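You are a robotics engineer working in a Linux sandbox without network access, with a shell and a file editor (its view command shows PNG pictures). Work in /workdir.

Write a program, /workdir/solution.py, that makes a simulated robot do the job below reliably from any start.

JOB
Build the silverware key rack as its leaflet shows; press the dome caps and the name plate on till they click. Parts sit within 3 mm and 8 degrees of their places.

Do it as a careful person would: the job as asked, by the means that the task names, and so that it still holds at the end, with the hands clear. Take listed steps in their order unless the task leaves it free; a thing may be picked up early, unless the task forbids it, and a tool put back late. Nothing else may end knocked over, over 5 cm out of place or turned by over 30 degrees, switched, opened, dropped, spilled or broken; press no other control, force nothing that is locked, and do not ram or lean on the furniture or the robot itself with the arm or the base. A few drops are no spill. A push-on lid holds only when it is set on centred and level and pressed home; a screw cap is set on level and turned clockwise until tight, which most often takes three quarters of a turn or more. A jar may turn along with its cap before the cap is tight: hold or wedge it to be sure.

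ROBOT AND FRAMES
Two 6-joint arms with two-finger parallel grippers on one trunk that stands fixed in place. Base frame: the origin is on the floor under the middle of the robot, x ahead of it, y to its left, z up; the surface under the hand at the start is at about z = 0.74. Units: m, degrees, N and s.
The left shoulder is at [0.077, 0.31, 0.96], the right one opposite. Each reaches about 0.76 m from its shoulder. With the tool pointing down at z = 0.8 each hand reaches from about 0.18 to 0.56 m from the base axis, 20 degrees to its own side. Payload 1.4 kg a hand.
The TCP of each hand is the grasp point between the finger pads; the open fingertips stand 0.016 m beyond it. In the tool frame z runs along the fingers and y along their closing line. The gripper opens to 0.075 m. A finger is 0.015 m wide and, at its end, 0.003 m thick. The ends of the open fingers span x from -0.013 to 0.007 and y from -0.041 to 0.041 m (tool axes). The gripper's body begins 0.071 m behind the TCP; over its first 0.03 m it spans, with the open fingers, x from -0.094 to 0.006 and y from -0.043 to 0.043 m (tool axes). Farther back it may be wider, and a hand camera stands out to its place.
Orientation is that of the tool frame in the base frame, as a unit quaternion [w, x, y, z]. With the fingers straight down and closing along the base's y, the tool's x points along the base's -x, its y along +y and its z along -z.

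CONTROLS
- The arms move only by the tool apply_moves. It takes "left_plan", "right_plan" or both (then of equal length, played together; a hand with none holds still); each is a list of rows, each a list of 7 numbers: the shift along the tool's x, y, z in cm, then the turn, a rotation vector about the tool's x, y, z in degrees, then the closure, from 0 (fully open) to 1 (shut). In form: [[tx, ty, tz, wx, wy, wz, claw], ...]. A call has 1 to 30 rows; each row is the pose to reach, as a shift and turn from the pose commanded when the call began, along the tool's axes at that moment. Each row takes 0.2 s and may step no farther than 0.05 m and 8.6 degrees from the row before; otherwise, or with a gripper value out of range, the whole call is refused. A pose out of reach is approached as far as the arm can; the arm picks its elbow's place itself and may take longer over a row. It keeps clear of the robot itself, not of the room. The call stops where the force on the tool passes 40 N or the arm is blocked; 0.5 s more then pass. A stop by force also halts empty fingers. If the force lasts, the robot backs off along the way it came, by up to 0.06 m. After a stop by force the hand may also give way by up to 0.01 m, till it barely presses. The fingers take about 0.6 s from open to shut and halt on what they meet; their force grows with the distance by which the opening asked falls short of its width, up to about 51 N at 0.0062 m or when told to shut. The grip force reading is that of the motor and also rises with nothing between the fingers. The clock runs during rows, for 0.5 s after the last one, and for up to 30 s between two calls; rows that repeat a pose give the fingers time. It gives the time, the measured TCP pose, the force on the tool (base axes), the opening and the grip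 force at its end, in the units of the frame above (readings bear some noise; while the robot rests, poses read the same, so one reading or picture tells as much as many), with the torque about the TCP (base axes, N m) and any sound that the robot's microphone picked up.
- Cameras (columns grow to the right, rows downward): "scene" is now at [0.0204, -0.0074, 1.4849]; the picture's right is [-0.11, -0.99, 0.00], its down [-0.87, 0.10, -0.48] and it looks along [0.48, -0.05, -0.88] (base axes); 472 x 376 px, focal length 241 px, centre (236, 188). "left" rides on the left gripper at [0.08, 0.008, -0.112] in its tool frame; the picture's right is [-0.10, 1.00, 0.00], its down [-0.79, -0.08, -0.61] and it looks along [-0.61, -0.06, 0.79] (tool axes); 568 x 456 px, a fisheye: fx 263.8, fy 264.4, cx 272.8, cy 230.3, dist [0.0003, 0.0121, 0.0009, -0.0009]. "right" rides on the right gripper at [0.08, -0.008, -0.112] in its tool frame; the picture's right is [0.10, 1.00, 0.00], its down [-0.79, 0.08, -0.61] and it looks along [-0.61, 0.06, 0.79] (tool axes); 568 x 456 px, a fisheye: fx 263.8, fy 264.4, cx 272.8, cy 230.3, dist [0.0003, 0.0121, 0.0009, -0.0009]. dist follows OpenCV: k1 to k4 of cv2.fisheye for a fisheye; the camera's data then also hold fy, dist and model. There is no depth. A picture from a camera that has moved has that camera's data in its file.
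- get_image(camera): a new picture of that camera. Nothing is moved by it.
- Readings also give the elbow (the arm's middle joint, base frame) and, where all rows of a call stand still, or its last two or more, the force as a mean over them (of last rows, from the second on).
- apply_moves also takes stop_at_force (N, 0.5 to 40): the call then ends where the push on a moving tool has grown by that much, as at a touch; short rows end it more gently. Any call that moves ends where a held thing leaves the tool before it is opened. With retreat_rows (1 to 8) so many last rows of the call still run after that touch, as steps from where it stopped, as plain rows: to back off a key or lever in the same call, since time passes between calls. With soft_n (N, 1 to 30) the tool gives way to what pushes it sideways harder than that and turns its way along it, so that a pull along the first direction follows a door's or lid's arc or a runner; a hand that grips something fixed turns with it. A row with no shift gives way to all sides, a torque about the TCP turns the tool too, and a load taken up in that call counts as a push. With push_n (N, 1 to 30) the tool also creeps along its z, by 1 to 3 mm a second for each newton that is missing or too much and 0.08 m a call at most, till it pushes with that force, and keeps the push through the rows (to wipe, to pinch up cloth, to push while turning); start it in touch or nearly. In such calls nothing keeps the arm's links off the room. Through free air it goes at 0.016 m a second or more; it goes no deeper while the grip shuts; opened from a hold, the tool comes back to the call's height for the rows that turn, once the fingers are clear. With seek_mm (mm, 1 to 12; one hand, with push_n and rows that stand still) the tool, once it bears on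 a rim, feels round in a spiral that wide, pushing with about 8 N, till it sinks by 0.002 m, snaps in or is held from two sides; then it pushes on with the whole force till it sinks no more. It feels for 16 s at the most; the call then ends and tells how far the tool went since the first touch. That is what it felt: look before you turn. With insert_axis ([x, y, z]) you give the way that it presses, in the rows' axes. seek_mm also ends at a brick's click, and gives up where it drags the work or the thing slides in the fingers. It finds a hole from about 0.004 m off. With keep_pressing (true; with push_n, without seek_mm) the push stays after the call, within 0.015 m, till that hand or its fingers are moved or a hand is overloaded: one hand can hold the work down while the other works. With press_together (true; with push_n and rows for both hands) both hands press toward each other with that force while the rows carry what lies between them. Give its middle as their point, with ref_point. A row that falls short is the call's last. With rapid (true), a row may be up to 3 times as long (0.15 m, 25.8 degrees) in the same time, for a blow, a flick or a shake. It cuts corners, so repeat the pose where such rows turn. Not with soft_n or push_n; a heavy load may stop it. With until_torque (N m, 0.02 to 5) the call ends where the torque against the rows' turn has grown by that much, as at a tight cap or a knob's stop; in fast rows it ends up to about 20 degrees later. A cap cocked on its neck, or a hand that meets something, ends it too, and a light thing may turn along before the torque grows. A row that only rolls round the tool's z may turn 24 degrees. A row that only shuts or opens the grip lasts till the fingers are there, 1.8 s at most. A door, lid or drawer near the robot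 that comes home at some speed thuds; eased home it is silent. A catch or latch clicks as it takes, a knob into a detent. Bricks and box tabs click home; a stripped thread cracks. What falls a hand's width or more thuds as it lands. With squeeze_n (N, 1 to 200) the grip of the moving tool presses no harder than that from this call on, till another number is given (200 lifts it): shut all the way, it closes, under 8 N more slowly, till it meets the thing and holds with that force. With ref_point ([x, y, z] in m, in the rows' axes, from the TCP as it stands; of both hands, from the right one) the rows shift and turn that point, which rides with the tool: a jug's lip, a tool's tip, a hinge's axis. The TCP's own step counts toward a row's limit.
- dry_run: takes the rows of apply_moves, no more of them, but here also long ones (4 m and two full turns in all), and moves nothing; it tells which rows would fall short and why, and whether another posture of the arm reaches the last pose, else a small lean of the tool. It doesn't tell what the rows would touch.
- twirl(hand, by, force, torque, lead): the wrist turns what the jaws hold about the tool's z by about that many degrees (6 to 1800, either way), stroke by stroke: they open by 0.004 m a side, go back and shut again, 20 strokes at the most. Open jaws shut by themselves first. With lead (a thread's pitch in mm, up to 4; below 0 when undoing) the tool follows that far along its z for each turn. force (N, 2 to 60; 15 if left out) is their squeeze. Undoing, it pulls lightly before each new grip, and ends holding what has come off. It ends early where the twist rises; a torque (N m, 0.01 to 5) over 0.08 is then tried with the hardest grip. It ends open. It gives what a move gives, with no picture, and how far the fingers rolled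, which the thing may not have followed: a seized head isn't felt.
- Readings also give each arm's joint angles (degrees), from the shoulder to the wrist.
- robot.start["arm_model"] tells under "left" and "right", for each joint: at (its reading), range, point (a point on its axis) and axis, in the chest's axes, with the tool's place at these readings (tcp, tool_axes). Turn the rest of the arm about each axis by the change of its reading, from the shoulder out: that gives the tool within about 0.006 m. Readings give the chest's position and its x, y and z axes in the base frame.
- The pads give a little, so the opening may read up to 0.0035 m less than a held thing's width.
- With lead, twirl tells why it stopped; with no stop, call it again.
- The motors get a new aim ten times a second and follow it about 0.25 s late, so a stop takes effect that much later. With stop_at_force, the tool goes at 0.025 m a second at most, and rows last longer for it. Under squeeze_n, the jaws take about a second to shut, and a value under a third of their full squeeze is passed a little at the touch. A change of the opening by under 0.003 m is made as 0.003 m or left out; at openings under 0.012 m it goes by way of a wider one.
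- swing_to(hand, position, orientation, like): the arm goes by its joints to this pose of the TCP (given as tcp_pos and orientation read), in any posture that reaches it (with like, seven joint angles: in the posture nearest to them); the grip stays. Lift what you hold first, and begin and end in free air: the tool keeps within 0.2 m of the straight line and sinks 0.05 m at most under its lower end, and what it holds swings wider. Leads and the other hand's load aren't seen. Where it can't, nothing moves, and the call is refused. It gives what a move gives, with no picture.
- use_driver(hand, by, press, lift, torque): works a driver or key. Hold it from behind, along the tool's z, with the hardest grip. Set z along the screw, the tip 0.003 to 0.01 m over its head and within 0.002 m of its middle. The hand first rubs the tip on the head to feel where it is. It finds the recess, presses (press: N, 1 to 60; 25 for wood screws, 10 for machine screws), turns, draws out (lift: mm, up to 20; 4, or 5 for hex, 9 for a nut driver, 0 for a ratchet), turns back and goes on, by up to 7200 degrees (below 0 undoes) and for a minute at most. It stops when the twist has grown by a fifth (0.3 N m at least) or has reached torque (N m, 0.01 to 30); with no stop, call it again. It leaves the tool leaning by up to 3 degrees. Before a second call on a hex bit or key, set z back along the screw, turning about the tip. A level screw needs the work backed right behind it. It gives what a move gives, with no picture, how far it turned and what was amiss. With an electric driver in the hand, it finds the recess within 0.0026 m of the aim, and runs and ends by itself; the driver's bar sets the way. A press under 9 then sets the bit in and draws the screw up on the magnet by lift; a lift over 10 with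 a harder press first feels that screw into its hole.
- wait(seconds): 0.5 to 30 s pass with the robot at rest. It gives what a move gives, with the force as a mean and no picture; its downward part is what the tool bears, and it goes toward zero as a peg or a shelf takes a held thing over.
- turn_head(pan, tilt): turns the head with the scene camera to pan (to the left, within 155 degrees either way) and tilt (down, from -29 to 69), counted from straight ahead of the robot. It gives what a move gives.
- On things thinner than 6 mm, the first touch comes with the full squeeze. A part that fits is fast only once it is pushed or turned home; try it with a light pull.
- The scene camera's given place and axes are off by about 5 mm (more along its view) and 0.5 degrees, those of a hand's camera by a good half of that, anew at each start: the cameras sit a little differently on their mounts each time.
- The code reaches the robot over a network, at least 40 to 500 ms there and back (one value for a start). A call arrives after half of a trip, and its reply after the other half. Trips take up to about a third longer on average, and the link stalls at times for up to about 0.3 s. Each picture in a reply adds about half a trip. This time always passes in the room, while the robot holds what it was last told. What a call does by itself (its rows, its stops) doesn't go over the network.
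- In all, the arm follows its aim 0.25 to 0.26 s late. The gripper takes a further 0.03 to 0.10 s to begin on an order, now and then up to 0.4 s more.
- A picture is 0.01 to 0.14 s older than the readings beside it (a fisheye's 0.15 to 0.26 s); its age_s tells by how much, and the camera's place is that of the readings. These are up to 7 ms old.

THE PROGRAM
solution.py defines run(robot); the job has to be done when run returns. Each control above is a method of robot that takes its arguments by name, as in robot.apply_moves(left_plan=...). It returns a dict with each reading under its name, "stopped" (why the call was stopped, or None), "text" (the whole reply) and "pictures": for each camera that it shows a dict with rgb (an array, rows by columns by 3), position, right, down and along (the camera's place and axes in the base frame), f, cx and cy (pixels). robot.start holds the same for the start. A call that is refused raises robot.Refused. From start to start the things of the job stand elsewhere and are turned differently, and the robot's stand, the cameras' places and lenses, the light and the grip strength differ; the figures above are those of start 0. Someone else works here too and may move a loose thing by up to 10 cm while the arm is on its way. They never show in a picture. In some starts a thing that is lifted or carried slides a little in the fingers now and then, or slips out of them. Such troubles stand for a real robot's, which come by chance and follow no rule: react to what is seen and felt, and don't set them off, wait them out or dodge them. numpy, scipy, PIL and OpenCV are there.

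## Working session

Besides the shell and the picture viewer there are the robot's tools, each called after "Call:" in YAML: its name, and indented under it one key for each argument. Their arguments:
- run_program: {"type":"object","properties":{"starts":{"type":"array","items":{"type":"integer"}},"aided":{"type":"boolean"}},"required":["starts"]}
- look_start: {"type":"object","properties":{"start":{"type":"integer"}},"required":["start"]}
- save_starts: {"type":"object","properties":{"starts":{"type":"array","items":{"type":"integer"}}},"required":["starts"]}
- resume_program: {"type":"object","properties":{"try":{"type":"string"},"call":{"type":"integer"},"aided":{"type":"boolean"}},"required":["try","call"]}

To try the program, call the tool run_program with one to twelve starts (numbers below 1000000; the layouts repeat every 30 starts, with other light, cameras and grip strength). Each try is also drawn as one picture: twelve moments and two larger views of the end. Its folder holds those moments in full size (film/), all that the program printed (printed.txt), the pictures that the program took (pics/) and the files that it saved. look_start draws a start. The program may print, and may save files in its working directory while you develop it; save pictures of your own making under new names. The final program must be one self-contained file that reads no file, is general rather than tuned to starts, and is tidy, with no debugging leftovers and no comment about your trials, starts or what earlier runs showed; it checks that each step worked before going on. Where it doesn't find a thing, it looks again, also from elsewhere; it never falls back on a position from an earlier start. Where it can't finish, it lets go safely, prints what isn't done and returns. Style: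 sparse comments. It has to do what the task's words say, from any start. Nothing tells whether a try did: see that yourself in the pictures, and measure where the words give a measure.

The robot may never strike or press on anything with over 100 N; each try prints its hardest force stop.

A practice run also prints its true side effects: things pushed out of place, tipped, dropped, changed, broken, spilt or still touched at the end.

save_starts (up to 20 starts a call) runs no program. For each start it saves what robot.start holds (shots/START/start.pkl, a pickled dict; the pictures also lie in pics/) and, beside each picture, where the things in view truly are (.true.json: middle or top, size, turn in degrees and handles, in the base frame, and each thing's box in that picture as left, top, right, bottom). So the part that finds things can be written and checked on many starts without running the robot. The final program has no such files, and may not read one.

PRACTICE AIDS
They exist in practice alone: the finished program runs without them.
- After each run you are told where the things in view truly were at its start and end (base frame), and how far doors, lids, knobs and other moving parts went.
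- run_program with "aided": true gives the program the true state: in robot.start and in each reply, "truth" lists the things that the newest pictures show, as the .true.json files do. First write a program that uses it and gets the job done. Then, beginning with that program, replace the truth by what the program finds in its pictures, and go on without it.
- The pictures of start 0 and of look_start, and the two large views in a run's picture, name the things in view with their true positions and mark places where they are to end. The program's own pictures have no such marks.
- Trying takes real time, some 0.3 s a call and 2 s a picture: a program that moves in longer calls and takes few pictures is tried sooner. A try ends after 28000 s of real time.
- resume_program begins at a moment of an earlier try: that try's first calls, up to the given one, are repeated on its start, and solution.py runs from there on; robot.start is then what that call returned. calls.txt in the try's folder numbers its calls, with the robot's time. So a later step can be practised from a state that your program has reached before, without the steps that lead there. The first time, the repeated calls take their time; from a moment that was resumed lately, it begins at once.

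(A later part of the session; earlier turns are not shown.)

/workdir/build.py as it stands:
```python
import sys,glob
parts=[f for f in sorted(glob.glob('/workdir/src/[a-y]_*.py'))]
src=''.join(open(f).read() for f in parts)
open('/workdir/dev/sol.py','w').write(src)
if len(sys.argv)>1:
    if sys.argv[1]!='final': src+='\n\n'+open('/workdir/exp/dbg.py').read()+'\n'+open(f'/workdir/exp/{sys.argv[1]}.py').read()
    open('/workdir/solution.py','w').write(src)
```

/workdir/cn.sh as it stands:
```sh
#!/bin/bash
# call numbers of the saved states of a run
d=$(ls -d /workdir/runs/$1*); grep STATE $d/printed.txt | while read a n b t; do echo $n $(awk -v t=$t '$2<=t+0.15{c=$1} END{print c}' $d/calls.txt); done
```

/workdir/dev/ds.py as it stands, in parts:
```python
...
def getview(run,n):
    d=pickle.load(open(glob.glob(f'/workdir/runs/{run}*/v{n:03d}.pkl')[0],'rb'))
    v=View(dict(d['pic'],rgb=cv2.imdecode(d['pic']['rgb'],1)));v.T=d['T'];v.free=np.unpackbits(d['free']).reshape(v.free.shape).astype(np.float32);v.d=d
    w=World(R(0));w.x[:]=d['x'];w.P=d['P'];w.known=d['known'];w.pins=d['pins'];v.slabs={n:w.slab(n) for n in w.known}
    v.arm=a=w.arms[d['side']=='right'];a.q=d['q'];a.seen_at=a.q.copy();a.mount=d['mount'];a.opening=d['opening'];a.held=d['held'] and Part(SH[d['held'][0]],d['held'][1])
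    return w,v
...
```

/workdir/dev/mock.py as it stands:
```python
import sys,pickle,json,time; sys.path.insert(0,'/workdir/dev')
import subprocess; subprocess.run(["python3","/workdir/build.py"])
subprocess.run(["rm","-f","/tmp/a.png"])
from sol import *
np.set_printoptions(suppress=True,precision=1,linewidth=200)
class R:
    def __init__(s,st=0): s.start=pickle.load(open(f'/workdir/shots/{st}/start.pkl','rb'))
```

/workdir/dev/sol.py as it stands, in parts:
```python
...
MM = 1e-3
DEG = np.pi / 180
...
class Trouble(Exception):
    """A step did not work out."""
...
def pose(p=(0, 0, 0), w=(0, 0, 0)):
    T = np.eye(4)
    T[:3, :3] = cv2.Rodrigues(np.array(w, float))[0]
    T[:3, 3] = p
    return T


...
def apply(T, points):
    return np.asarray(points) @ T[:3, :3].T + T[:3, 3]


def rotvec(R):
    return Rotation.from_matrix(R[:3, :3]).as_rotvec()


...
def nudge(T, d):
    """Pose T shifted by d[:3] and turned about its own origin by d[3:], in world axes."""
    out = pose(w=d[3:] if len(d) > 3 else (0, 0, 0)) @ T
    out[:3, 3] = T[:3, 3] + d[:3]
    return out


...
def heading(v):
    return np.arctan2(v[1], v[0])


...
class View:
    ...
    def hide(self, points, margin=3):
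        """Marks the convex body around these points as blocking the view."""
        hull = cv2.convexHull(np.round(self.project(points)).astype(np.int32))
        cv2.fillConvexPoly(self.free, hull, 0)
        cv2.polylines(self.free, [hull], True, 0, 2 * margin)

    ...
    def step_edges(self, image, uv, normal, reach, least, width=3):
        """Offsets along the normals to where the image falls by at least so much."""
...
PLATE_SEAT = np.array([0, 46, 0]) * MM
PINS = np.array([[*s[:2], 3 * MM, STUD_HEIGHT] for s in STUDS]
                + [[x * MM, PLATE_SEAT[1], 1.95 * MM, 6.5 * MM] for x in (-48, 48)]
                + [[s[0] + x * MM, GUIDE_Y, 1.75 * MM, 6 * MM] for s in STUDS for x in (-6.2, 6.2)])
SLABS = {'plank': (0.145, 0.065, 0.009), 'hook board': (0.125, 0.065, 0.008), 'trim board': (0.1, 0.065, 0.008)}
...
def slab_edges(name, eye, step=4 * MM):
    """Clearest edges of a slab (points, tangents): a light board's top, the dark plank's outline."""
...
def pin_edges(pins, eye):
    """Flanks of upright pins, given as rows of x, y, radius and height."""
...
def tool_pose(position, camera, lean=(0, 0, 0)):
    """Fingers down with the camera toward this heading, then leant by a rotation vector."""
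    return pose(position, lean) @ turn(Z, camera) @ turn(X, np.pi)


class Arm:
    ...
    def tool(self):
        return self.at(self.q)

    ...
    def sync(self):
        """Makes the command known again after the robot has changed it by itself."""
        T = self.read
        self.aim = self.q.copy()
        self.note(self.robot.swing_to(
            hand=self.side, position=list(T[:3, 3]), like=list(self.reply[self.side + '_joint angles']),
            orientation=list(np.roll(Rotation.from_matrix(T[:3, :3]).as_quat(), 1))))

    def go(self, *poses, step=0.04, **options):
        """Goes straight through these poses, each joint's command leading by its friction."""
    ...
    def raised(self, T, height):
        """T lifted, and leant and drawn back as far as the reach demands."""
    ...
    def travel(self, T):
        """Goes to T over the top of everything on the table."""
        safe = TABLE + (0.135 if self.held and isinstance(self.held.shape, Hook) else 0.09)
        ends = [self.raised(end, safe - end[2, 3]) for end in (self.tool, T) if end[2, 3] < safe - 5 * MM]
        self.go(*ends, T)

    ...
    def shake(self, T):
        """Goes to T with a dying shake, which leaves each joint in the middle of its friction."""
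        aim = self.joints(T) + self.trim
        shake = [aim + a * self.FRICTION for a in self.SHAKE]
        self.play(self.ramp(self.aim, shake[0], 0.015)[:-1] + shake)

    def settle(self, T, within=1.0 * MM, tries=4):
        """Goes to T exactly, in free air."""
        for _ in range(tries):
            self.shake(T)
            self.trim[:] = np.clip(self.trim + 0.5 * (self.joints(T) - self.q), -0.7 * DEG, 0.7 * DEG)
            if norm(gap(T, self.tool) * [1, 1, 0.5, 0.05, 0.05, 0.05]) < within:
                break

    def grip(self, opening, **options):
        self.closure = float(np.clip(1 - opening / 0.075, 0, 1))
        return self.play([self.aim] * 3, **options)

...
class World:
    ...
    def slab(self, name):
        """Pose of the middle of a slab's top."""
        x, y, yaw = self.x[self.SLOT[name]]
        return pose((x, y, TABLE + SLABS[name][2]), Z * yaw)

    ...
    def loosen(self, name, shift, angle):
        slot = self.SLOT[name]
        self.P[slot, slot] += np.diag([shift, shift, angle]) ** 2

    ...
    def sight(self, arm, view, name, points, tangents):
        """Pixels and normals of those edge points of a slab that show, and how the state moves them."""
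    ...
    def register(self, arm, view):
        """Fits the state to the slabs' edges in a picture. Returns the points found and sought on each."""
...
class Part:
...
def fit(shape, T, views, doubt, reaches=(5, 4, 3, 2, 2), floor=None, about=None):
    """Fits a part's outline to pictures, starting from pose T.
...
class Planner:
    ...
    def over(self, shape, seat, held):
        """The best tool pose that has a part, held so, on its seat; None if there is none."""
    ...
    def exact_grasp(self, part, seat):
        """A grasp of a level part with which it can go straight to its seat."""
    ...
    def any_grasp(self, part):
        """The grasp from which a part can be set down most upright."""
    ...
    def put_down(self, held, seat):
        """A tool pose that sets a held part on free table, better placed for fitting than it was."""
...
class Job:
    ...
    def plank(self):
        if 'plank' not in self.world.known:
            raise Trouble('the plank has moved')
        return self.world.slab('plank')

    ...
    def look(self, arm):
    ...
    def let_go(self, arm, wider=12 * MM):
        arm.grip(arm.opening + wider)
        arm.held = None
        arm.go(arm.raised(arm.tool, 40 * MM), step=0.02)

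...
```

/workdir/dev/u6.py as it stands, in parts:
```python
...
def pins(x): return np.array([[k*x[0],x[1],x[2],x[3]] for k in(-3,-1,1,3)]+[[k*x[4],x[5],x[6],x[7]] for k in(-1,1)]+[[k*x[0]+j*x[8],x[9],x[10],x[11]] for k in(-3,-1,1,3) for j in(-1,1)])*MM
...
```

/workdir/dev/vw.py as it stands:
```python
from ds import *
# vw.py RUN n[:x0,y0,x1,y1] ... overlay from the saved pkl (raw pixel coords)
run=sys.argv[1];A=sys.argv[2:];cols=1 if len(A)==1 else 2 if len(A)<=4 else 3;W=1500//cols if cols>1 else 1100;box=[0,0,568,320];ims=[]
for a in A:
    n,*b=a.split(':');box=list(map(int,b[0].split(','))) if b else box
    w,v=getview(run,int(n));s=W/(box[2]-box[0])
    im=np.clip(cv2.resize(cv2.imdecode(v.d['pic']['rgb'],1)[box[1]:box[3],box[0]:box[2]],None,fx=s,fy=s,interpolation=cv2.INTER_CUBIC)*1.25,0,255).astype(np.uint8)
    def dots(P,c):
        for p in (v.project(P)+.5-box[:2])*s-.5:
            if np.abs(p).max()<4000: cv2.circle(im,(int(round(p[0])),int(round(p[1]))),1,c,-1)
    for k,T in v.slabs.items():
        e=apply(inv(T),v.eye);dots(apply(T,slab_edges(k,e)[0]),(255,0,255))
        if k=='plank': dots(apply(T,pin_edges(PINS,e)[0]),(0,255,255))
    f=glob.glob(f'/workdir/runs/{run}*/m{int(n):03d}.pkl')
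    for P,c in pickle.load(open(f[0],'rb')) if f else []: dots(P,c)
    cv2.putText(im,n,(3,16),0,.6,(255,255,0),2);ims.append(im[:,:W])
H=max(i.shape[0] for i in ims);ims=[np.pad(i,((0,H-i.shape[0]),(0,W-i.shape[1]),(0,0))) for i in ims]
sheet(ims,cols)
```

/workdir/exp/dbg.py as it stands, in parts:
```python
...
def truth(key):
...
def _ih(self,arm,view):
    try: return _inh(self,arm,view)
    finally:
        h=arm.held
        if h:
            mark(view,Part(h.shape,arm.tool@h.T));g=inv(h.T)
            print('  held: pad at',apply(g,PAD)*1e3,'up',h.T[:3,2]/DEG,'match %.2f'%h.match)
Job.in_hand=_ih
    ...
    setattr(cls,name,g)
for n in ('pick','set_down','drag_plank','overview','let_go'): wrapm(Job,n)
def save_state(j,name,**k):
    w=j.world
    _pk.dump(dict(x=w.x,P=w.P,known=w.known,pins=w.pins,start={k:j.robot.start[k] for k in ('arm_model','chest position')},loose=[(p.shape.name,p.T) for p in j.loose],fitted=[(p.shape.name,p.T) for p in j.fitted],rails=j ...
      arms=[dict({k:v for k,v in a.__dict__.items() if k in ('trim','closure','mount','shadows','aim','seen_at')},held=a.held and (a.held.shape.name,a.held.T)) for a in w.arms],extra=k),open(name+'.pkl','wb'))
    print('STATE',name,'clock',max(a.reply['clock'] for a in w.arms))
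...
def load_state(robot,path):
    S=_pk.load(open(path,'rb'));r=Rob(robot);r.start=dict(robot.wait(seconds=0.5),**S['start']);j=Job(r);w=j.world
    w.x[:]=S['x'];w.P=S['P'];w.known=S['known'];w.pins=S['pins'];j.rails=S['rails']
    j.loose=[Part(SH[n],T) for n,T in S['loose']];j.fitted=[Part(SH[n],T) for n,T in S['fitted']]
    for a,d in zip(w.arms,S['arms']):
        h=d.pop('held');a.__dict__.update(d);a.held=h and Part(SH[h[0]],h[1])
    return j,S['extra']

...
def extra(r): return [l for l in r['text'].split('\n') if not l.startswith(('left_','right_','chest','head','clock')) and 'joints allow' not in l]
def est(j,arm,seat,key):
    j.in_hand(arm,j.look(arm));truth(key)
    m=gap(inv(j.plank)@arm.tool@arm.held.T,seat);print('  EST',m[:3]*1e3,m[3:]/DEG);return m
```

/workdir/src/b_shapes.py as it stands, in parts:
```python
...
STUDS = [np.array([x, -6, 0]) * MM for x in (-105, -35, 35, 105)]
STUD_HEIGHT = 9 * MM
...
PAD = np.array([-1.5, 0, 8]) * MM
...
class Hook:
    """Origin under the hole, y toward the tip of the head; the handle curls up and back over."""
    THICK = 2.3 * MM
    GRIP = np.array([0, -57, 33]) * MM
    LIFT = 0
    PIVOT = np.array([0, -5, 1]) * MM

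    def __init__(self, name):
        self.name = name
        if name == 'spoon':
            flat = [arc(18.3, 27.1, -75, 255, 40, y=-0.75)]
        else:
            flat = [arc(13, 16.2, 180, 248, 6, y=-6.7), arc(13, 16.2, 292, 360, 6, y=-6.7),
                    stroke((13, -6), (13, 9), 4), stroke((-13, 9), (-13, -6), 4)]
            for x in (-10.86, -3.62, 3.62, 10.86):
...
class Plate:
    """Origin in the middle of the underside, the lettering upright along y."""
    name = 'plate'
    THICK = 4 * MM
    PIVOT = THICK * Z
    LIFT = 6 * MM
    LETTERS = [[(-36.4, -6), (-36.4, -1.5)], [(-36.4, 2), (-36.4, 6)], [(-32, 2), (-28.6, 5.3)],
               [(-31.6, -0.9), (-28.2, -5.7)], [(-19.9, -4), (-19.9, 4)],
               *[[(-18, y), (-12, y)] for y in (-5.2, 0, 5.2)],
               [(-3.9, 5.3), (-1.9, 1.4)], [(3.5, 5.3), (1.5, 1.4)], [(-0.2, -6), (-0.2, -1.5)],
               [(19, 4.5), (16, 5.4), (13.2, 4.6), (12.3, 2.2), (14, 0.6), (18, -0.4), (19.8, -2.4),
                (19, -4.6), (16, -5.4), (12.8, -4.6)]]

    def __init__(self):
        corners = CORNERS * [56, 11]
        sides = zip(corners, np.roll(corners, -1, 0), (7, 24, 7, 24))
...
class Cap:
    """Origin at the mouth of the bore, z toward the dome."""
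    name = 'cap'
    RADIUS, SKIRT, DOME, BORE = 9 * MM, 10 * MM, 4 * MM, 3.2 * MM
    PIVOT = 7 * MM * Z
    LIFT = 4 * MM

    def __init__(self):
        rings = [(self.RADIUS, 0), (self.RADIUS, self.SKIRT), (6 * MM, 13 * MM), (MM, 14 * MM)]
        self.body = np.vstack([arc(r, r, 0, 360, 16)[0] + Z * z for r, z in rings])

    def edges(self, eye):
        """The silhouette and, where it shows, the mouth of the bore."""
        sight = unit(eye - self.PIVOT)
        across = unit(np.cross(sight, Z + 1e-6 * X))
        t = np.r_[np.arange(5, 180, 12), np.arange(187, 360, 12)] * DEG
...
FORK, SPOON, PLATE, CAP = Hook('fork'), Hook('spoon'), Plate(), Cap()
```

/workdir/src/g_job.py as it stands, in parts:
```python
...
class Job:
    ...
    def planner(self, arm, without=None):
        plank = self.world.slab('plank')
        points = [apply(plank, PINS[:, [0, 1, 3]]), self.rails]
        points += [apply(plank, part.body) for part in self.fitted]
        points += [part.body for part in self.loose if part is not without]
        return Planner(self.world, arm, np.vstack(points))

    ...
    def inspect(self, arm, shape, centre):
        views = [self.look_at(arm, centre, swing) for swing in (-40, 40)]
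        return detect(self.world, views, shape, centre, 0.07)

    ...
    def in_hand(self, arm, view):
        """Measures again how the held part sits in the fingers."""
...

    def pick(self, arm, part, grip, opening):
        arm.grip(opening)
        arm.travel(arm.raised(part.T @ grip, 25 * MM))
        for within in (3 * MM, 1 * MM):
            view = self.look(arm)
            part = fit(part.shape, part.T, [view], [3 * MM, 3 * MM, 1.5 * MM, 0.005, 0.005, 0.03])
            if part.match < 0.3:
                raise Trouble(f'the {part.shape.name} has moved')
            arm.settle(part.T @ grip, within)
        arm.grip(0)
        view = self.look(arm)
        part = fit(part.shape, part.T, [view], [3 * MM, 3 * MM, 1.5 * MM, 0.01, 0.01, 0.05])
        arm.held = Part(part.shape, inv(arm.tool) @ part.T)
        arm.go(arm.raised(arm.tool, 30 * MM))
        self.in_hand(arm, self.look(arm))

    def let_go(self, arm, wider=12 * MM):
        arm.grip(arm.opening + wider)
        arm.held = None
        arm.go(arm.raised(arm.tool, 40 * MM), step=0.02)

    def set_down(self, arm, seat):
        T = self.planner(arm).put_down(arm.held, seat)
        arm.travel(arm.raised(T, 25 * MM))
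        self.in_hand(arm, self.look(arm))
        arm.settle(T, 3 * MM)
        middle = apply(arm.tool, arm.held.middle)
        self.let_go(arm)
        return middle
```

View /tmp/a.png

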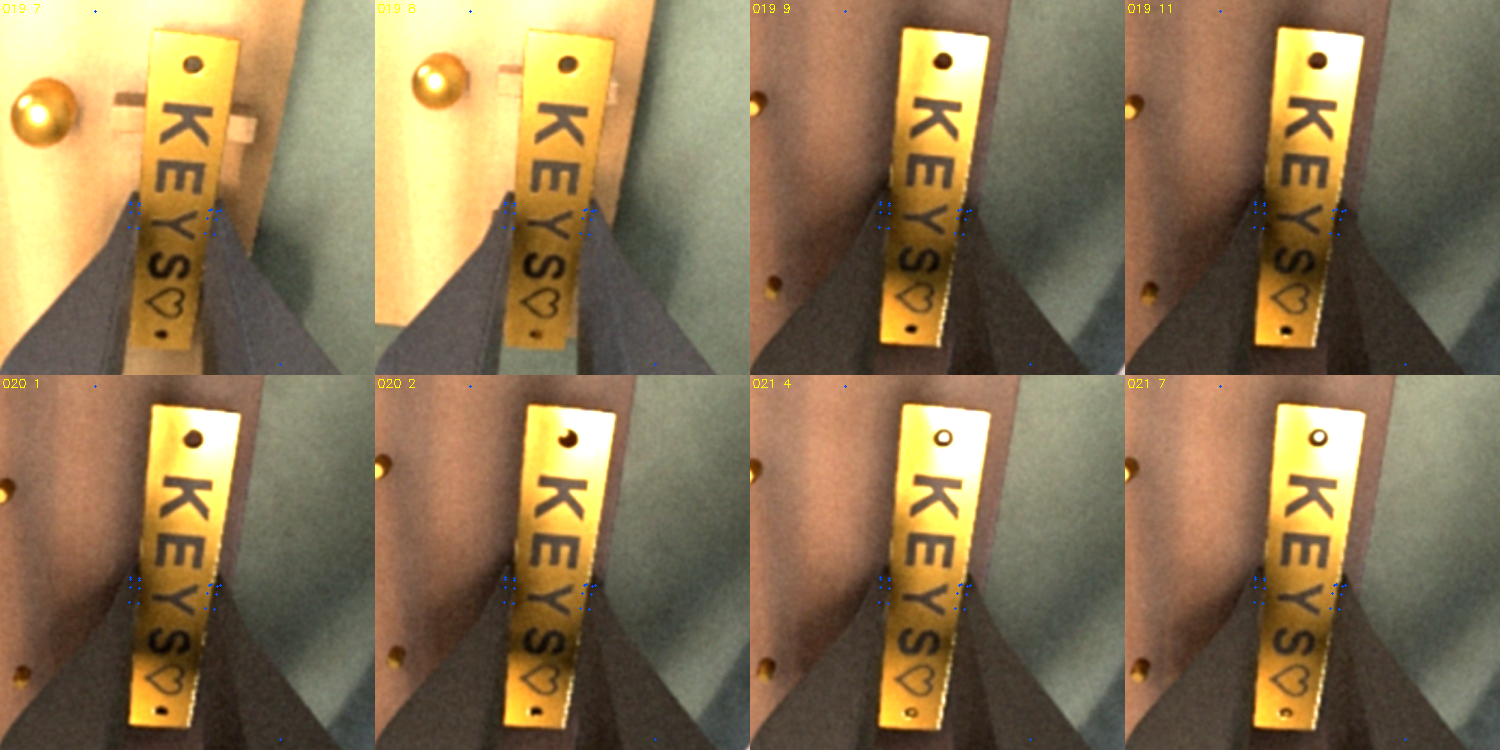

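```bash
cd /workdir && cat > exp/e4.py <<'E'
def run(robot):
    j,_=load_state(robot,'/workdir/runs/020_start0/s3.pkl');w=j.world
    arm=j.right;seat=pose(PLATE_SEAT)
    for z in (.007,.004,.0):
        arm.shake(j.plank@pose(PLATE_SEAT+Z*z)@inv(arm.held.T))
    est(j,arm,seat,'plate')
    T=arm.tool;j.let_go(arm);print(extra(arm.reply));j.look(arm);truth('plate')
    arm.grip(0)
    P=lambda z:tool_pose(apply(j.plank,PLATE_SEAT+Z*(z+.016)),heading(T[:3,0]))
    arm.settle(P(.011),2*MM);j.look(arm);save_state(j,'s4')
    for z in (0,-.005,-.01,-.02,-.03,-.04,-.05):
        arm.go(P(z),step=.005);print(z,extra(arm.reply),arm.reply['right_mean force'],apply(inv(j.plank)@arm.tool,[0,0,.016])*1e3)
    j.look(arm);truth('plate')
    arm.go(P(.04));j.look(arm);truth('plate')
E
python3 build.py e4
```

```text
(no output)
```

Call:
resume_program:
  try: "020_start0"
  call: 104
  aided: true

```text
start 0: the program ran to its end; ended at 300 s after 21 calls; force stops 0; side effects: none; picture: runs/022_start0/film.png
truly, at the start (base frame, m): key rack plank middle [0.527, -0.075, 0.749], turned -90.0 degrees; spoon hook middle [0.539, 0.217, 0.769], turned -92.0 degrees; fork hook middle [0.536, 0.371, 0.769], turned 104.0 degrees; fork hook middle [0.545, 0.277, 0.769], turned -92.0 degrees; spoon hook middle [0.537, 0.157, 0.769], turned -92.0 degrees; dome cap middle [0.438, -0.457, 0.75], turned -162.0 degrees; dome cap middle [0.524, -0.255, 0.755], turned 72.0 degrees; dome cap middle [0.432, -0.364, 0.747], turned -75.0 degrees; dome cap middle [0.505, -0.322, 0.755], turned -134.0 degrees; name plate middle [0.545, -0.35, 0.762], turned -90.0 degrees; trim board middle [0.51, -0.35, 0.75], turned -90.0 degrees; hook board middle [0.544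, 0.247, 0.744], turned -92.0 degrees
truly, at the end (base frame, m): key rack plank middle [0.29, 0.015, 0.749], turned 101.0 degrees; spoon hook middle [0.539, 0.217, 0.769], turned -92.0 degrees; fork hook middle [0.536, 0.371, 0.769], turned 104.0 degrees; fork hook middle [0.545, 0.277, 0.769], turned -92.0 degrees; spoon hook middle [0.537, 0.157, 0.769], turned -92.0 degrees; dome cap middle [0.438, -0.457, 0.75], turned -162.0 degrees; dome cap middle [0.524, -0.255, 0.755], turned 72.0 degrees; dome cap middle [0.505, -0.322, 0.755], turned -134.0 degrees; name plate middle [0.245, 0.006, 0.753], turned 101.0 degrees; hook board middle [0.544, 0.247, 0.744], turned -92.0 degrees
[v1 r t271] {'h': '16/16', 'p': '83/84'} tcp [243.1   8.7 770.9] open 21.1
  held: pad at [ 0.6 -0.3  6.9] up [  2.9   1.2 -57.2] match 0.86
  TRUE name plate [0.246, 0.005, 0.758] 100.0 1 [0.756, 0.761] rel [-1.4 45.1  9. ] -1
  EST [-1.  -0.3  6.9] [-0.1 -0.8 -0.3]
> let_go right
[]
[v2 r t275] {'h': '43/43', 'p': '142/142'} tcp [244.7  10.2 812.8] open 33.2
  TRUE name plate [0.245, 0.006, 0.754] 100.0 0 [0.752, 0.756] rel [-0.2 45.9  5. ] -1
  settle 4s [ 0.1 -0.2  1.5] [-0.1 -0.   0.1]
[v3 r t281] {'h': '21/21', 'p': '91/95'} tcp [241.4   8.9 778.6] open 0.0
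STATE s4 clock 280.6
0 [] [-0.59, 0.37, 6.58] [ 1.2 45.5  6.6]
-0.005 [] [-0.9, -0.71, 8.94] [ 1.3 45.8  6.3]
-0.01 [] [-1.96, -2.23, 11.05] [ 1.1 45.7  6.1]
-0.02 [] [-2.93, -2.86, 16.18] [ 1.1 45.4  5.5]
  TEXT heard: snap
-0.03 ['heard: snap'] [-3.6, -3.04, 21.38] [ 1.1 45.9  3.9]
-0.04 [] [-4.72, -3.71, 26.5] [ 1.4 46.3  3.4]
-0.05 [] [-4.55, -4.19, 30.85] [ 0.7 46.8  1.3]
[v4 r t298] {'h': '17/17', 'p': '87/91'} tcp [241.9  10.6 770.8] open 0.0
  TRUE name plate [0.245, 0.006, 0.753] 101.0 0 [0.751, 0.755] rel [-0.2 45.9  4. ] 0
[v5 r t300] {'h': '42/42', 'p': '114/118'} tcp [241.8  11.  806.2] open 0.0
  TRUE name plate [0.245, 0.006, 0.753] 101.0 0 [0.751, 0.755] rel [-0.2 45.9  4. ] 0
```

```bash
cd /workdir && python3 - <<'E'
p='src/g_job.py';s=open(p).read()
i=s.index('    def pick(')
s=s[:i]+'''    def pick(self, arm, part, grip, opening):
        shape = part.shape
        arm.grip(opening)
        arm.travel(arm.raised(part.T @ grip, 25 * MM))
        doubt = [3 * MM, 3 * MM, 1.5 * MM, 0.005, 0.005, 0.03 * (shape is not CAP) + 0.001]
        seen = part
        for height, within in ((4 * MM, 3 * MM), (0, 1.2 * MM)):
            seen = fit(shape, seen.T, [self.look(arm)], doubt)
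            if seen.match < 0.3:
                raise Trouble(f'the {shape.name} has moved')
            arm.settle(nudge(seen.T @ grip, height * Z), within, 3)
        self.loose.remove(part)
        arm.grip(0)
        arm.held = Part(shape, inv(arm.tool) @ seen.T)
        arm.go(arm.raised(arm.tool, 30 * MM), step=0.02)
        self.in_hand(arm, self.look(arm))

    def let_go(self, arm, wider=12 * MM):
        arm.grip(arm.opening + wider)
        arm.held = None
        arm.go(arm.raised(arm.tool, 40 * MM), step=0.02)

    def set_down(self, arm, seat):
        T = self.planner(arm).put_down(arm.held, seat)
        arm.travel(arm.raised(T, 25 * MM))
        self.look(arm)
        arm.settle(T, 3 * MM, 2)
        part = Part(arm.held.shape, arm.tool @ arm.held.T)
        self.loose.append(part)
        self.let_go(arm)
        return part

    def thread(self, arm, seat):
        """Lowers the held part onto its pins."""
        shape = arm.held.shape
        T = self.planner(arm).over(shape, self.plank @ seat, arm.held.T)
        if T is None:
            raise Trouble(f'the {shape.name} does not reach its seat')
        seat = inv(self.plank) @ T @ arm.held.T

        def at(height):
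            return self.plank @ pose(Z * height) @ seat @ inv(arm.held.T)

        def height():
            self.in_hand(arm, self.look(arm))
            return (inv(self.plank) @ arm.tool @ arm.held.T)[2, 3] - seat[2, 3]

        arm.travel(at(shape.PEG + 15 * MM))
        height()
        for _ in range(4):
            arm.settle(at(shape.PEG + 4 * MM), 1.5 * MM, 2)
            height()
            for _ in range(3):
                arm.shake(at(shape.PEG - 3.5 * MM))
                if height() < shape.PEG - 2 * MM:
                    arm.shake(at(0))
                    return height()
        raise Trouble(f'the {shape.name} does not go onto its pins')

    def press(self, arm, point):
        """Presses a point of the plank down with shut fingertips, harder and harder till it clicks."""
        arm.grip(0)
        T = self.planner(arm).fingertips(apply(self.plank, point))
        grip = inv(self.plank) @ T
        arm.travel(nudge(T, 15 * MM * Z))
        self.look(arm)
        arm.settle(nudge(self.plank @ grip, 3 * MM * Z), 1.5 * MM, 3)
        clicked = False
        for depth in np.arange(15, 80, 8) * MM:
            reply = arm.go(nudge(self.plank @ grip, -depth * Z), step=0.005)
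            clicked = 'heard' in reply['text']
            if clicked or reply[arm.side + '_mean force'][2] > 29:
                break
        arm.go(nudge(self.plank @ grip, 35 * MM * Z))
        return clicked
'''
open(p,'w').write(s)
p='src/b_shapes.py';s=open(p).read()
s=s.replace("    LIFT = 0\n","    LIFT = 0\n    PEG = STUD_HEIGHT\n").replace("    LIFT = 6 * MM\n","    LIFT = 6 * MM\n    PEG = 7 * MM\n").replace("    LIFT = 4 * MM\n","    LIFT = 4 * MM\n    PEG = STUD_HEIGHT\n")
open(p,'w').write(s)
E
cat > exp/e5.py <<'E'
def run(robot):
    j,_=load_state(robot,'/workdir/runs/022_start0/s4.pkl');w=j.world
    arm=j.right
    P=lambda z:tool_pose(apply(j.plank,PLATE_SEAT+Z*(z+.016)),heading(arm.tool[:3,0]))
    arm.go(P(-.04),step=.005);arm.go(P(.04));j.fitted.append(Part(PLATE,pose(PLATE_SEAT+Z*.002)))
    arm=j.left;arm.sync();seat=pose(STUDS[1])
    part=[p for p in j.loose if p.shape is FORK][1]
    for k in range(3):
        F=j.inspect(arm,FORK,part.middle);j.loose.remove(part);part=min(F,key=lambda p:norm(p.middle-part.middle));j.loose.append(part)
        pl=j.planner(arm,part);g=pl.exact_grasp(part,j.plank@seat);print('exact',g is not None)
        j.pick(arm,part,*(g or pl.any_grasp(part)))
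        if g: break
        part=j.set_down(arm,j.plank@seat)
    save_state(j,'s5')
    j.thread(arm,seat);truth('fork');j.let_go(arm);j.look(arm);truth('fork');save_state(j,'s6')
E
python3 - <<'E'
p='/workdir/exp/dbg.py';s=open(p).read()
s=s.replace("""print('  held: pad at',apply(g,PAD)*1e3,'up',h.T[:3,2]/DEG,'match %.2f'%h.match)""","""m=inv(self.world.slab('plank'))@arm.tool@h.T
            print('  held pad',apply(g,PAD)*1e3,'up',h.T[:2,2]/DEG,'m %.2f'%h.match,*(('on plank',m[:3,3]*1e3,rotvec(m)/DEG) if norm(m[:3,3])<.13 else ()))""")
s=s.replace("for n in ('pick',","for n in ('thread','press','pick',")
open(p,'w').write(s)
E
python3 build.py e5; ./cn.sh 022
```

```text
s4 115
```

Call:
resume_program:
  try: "022_start0"
  call: 115
  aided: true

```text
start 0: the program ran to its end; ended at 389 s after 50 calls; force stops 0; side effects: none; picture: runs/023_start0/film.png
truly, at the start (base frame, m): key rack plank middle [0.527, -0.075, 0.749], turned -90.0 degrees; spoon hook middle [0.539, 0.217, 0.769], turned -92.0 degrees; fork hook middle [0.536, 0.371, 0.769], turned 104.0 degrees; fork hook middle [0.545, 0.277, 0.769], turned -92.0 degrees; spoon hook middle [0.537, 0.157, 0.769], turned -92.0 degrees; dome cap middle [0.438, -0.457, 0.75], turned -162.0 degrees; dome cap middle [0.524, -0.255, 0.755], turned 72.0 degrees; dome cap middle [0.432, -0.364, 0.747], turned -75.0 degrees; dome cap middle [0.505, -0.322, 0.755], turned -134.0 degrees; name plate middle [0.545, -0.35, 0.762], turned -90.0 degrees; trim board middle [0.51, -0.35, 0.75], turned -90.0 degrees; hook board middle [0.544, 0.247, 0.744], turned -92.0 degrees
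truly, at the end (base frame, m): key rack plank middle [0.29, 0.015, 0.749], turned 101.0 degrees; spoon hook middle [0.539, 0.217, 0.769], turned -92.0 degrees; fork hook middle [0.536, 0.371, 0.769], turned 104.0 degrees; fork hook middle [0.319, -0.016, 0.772], turned 101.0 degrees; spoon hook middle [0.537, 0.157, 0.769], turned -92.0 degrees; dome cap middle [0.438, -0.457, 0.75], turned -162.0 degrees; dome cap middle [0.524, -0.255, 0.755], turned 72.0 degrees; dome cap middle [0.432, -0.364, 0.747], turned -75.0 degrees; dome cap middle [0.505, -0.322, 0.755], turned -134.0 degrees; name plate middle [0.245, 0.006, 0.753], turned 101.0 degrees; hook board middle [0.544, 0.247, 0.744], turned -92.0 degrees; trim board middle [0.51, -0.35, 0.75], turned -90.0 degrees; key rack leaflet middle [0.799, -0.105, 0.873], turned -89.0 degrees
  TEXT heard: snap
[v1 l t296] {'h': '146/162', 'p': '41/42'} tcp [547.  250.9 838.5] open 74.6
[v2 l t300] {'h': '142/157'} tcp [551.7 287.6 831.7] open 74.6
  detect [('spoon', [534.0, 211.0, 758.0], 0, 0.68), ('fork', [548.0, 271.0, 757.0], 0, 0.59)]
exact False
> pick left
[v3 l t307] {'h': '128/148'} tcp [500.3 267.6 812.8] open 31.9
  settle 11s [-1.7 -2.1 -2.3] [-0.   0.3 -0.2]
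[v4 l t318] {'h': '124/146'} tcp [503.1 270.3 793.5] open 31.9
  settle 7s [-0.3  0.1 -0.9] [-0.1 -0.  -0. ]
[v5 l t328] {'h': '130/151'} tcp [504.8 273.1 820.8] open 12.8
  held pad [  0.1 -58.7  32.8] up [-1.1 -0.3] m 0.44
> set_down left
[v6 l t334] {'h': '36/50', 'p': '57/57'} tcp [297.6 331.8 807.5] open 12.5
  settle 4s [-0.   0.6  0.5] [ 0.2 -0.1  0.2]
> let_go left
[v7 l t343] {'h': '68/82', 'p': '60/60'} tcp [351.1 285.  830.4] open 75.0
[v8 l t347] {'h': '97/109', 'p': '26/26'} tcp [348.9 314.1 832.8] open 75.0
  detect [('fork', [332.0, 299.0, 745.0], 0, 0.6)]
exact True
> pick left
[v9 l t354] {'h': '24/30', 'p': '40/40'} tcp [297.5 328.1 801.1] open 32.3
  settle 4s [0.9 0.8 1.7] [ 0.3 -0.6 -0.1]
[v10 l t359] {'h': '23/29', 'p': '37/37'} tcp [303.7 329.7 787.5] open 32.3
  settle 4s [-0.7 -0.6 -0.8] [-0.2  0.4 -0.1]
[v11 l t366] {'h': '25/36', 'p': '46/46'} tcp [302.2 328.9 812.6] open 12.8
  held pad [  0.5 -57.6  32. ] up [11.6  0.1] m 0.90
STATE s5 clock 365.8
> thread left
[v12 l t373] {'t': '36/36', 'p': '197/197'} tcp [353.9 -10.3 807. ] open 12.8
  held pad [  0.4 -57.9  31.8] up [16.4 -0.1] m 0.88 on plank [-33.   -6.4  12.7] [-5.5 -0.4  0.1]
  settle 5s [ 0.  -0.2 -1.8] [ 0.1 -0.2  0.1]
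[v13 l t378] {'t': '35/35', 'p': '194/197'} tcp [358.7 -11.9 798.4] open 12.8
  held pad [  0.4 -58.   31.3] up [16.5 -0.2] m 0.88 on plank [-35.2  -6.9   9.5] [-0.5 -0.3  0.2]
[v14 l t382] {'t': '32/32', 'p': '196/196'} tcp [357.9 -11.6 791.5] open 12.8
  held pad [  0.4 -58.1  30.9] up [16.7 -0.3] m 0.88 on plank [-34.3  -5.8   3.3] [-0.2 -0.4 -0.1]
[v15 l t385] {'t': '34/34', 'p': '195/196'} tcp [358.4 -11.9 791. ] open 12.8
  held pad [  0.4 -58.2  30.7] up [16.8 -0.3] m 0.88 on plank [-35.   -6.1   3.2] [-0.   0.1  0.1]
  TRUE fork hook [0.319, -0.015, 0.772] 101.0 1 [0.75, 0.794] rel [-35.  -22.7  23. ] 0
> let_go left
[v16 l t389] {'t': '34/35', 'p': '200/204'} tcp [359.  -12.3 830. ] open 24.6
  TRUE fork hook [0.319, -0.016, 0.772] 101.0 0 [0.75, 0.793] rel [-36.  -22.6  23. ] 0
STATE s6 clock 388.6
```

```bash
cd /workdir/dev && cat > u11.py <<'E'
from ds import *
import sol
V=[('023',13),('023',15),('023',16),('022',3),('022',5),('021',4)]
for th in (8,9,10,11,12,13):
    sol.SLABS['plank']=(.145,.065,th*MM);o=[]
    for run,n in V:
        w,v=getview(run,n);a=v.arm;w.known={'plank'};w.loosen('plank',2*MM,.01);w.P[np.arange(24),np.arange(24)]+=np.r_[np.zeros(6),np.ones(3)*9e-6,np.ones(3)*3e-4,np.zeros(6),np.ones(3)*9e-6,np.ones(3)*3e-4]
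        f=v.free.copy()
        if a.held: v.hide(apply(a.tool,a.held.body),5)
        w.register(a,v);T=w.slab('plank');e=apply(inv(T),v.eye)
        uv,nn,H=w.sight(a,v,'plank',*slab_edges('plank',e));wood=np.clip(v.red-np.percentile(v.red[v.free>0],15),.08,.36)
        off,ok=v.step_edges(wood,uv,nn,3,.09)
        uv,nn,H=w.sight(a,v,'plank',*pin_edges(PINS,e));o2,k2=v.step_edges(v.yellow,uv,nn,2,.12,1.75)
        v.free=f
        if run=='023': p=fit(FORK,T@pose(STUDS[1]+Z*.002),[v],(3*MM,.05));z=(inv(T)@p.T)[:3,3]-STUDS[1]
        else: p=fit(PLATE,T@pose(PLATE_SEAT+Z*.002),[v],(3*MM,.05));z=(inv(T)@p.T)[:3,3]-PLATE_SEAT
        o.append('%.2f %.2f %s'%(np.abs(off[ok]).mean(),np.abs(o2[k2]).mean(),z*1e3))
    print(th,*o,sep=' | ')
E
python3 u11.py; python3 vw.py 023 15:130,40,430,300 16:130,60,430,320
```

```text
8 | 0.18 0.28 [-0.5 -0.7  8.1] | 0.19 0.33 [-0.2 -0.1  3.3] | 0.19 0.51 [-0.  -0.2  4.1] | 0.28 0.30 [ 0.8 -0.1  2.6] | 0.25 0.31 [0.4 0.1 1.1] | 0.16 0.14 [ 0.3 -0.1  3.6]
9 | 0.18 0.28 [-0.6 -0.7  8.1] | 0.19 0.33 [-0.2 -0.1  3.3] | 0.20 0.51 [-0.1 -0.2  4.1] | 0.27 0.29 [ 0.9 -0.1  2.4] | 0.24 0.31 [0.4 0.1 0.9] | 0.16 0.16 [ 0.3 -0.1  3.6]
10 | 0.18 0.30 [-0.6 -0.7  8.1] | 0.19 0.32 [-0.2 -0.1  3.2] | 0.20 0.52 [-0.  -0.2  4. ] | 0.27 0.29 [ 0.9 -0.   2.3] | 0.23 0.31 [0.4 0.1 0.7] | 0.15 0.14 [ 0.3 -0.1  3.4]
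11 | 0.18 0.30 [-0.6 -0.7  8. ] | 0.19 0.34 [-0.2 -0.1  3.2] | 0.21 0.51 [-0.1 -0.2  4.1] | 0.28 0.29 [ 0.9 -0.   2.2] | 0.22 0.32 [0.4 0.1 0.6] | 0.16 0.15 [ 0.3 -0.1  3.3]
12 | 0.18 0.30 [-0.6 -0.7  8.1] | 0.19 0.34 [-0.2 -0.1  3.2] | 0.21 0.50 [-0.1 -0.2  4.1] | 0.27 0.28 [ 0.9 -0.   2.1] | 0.21 0.28 [0.4 0.2 0.5] | 0.16 0.14 [ 0.3 -0.1  3.2]
13 | 0.18 0.29 [-0.6 -0.7  8.1] | 0.19 0.34 [-0.2 -0.1  3.2] | 0.21 0.49 [-0.1 -0.2  4. ] | 0.27 0.28 [ 0.9 -0.   1.9] | 0.21 0.29 [0.4 0.2 0.4] | 0.16 0.14 [ 0.4 -0.1  3. ]
```

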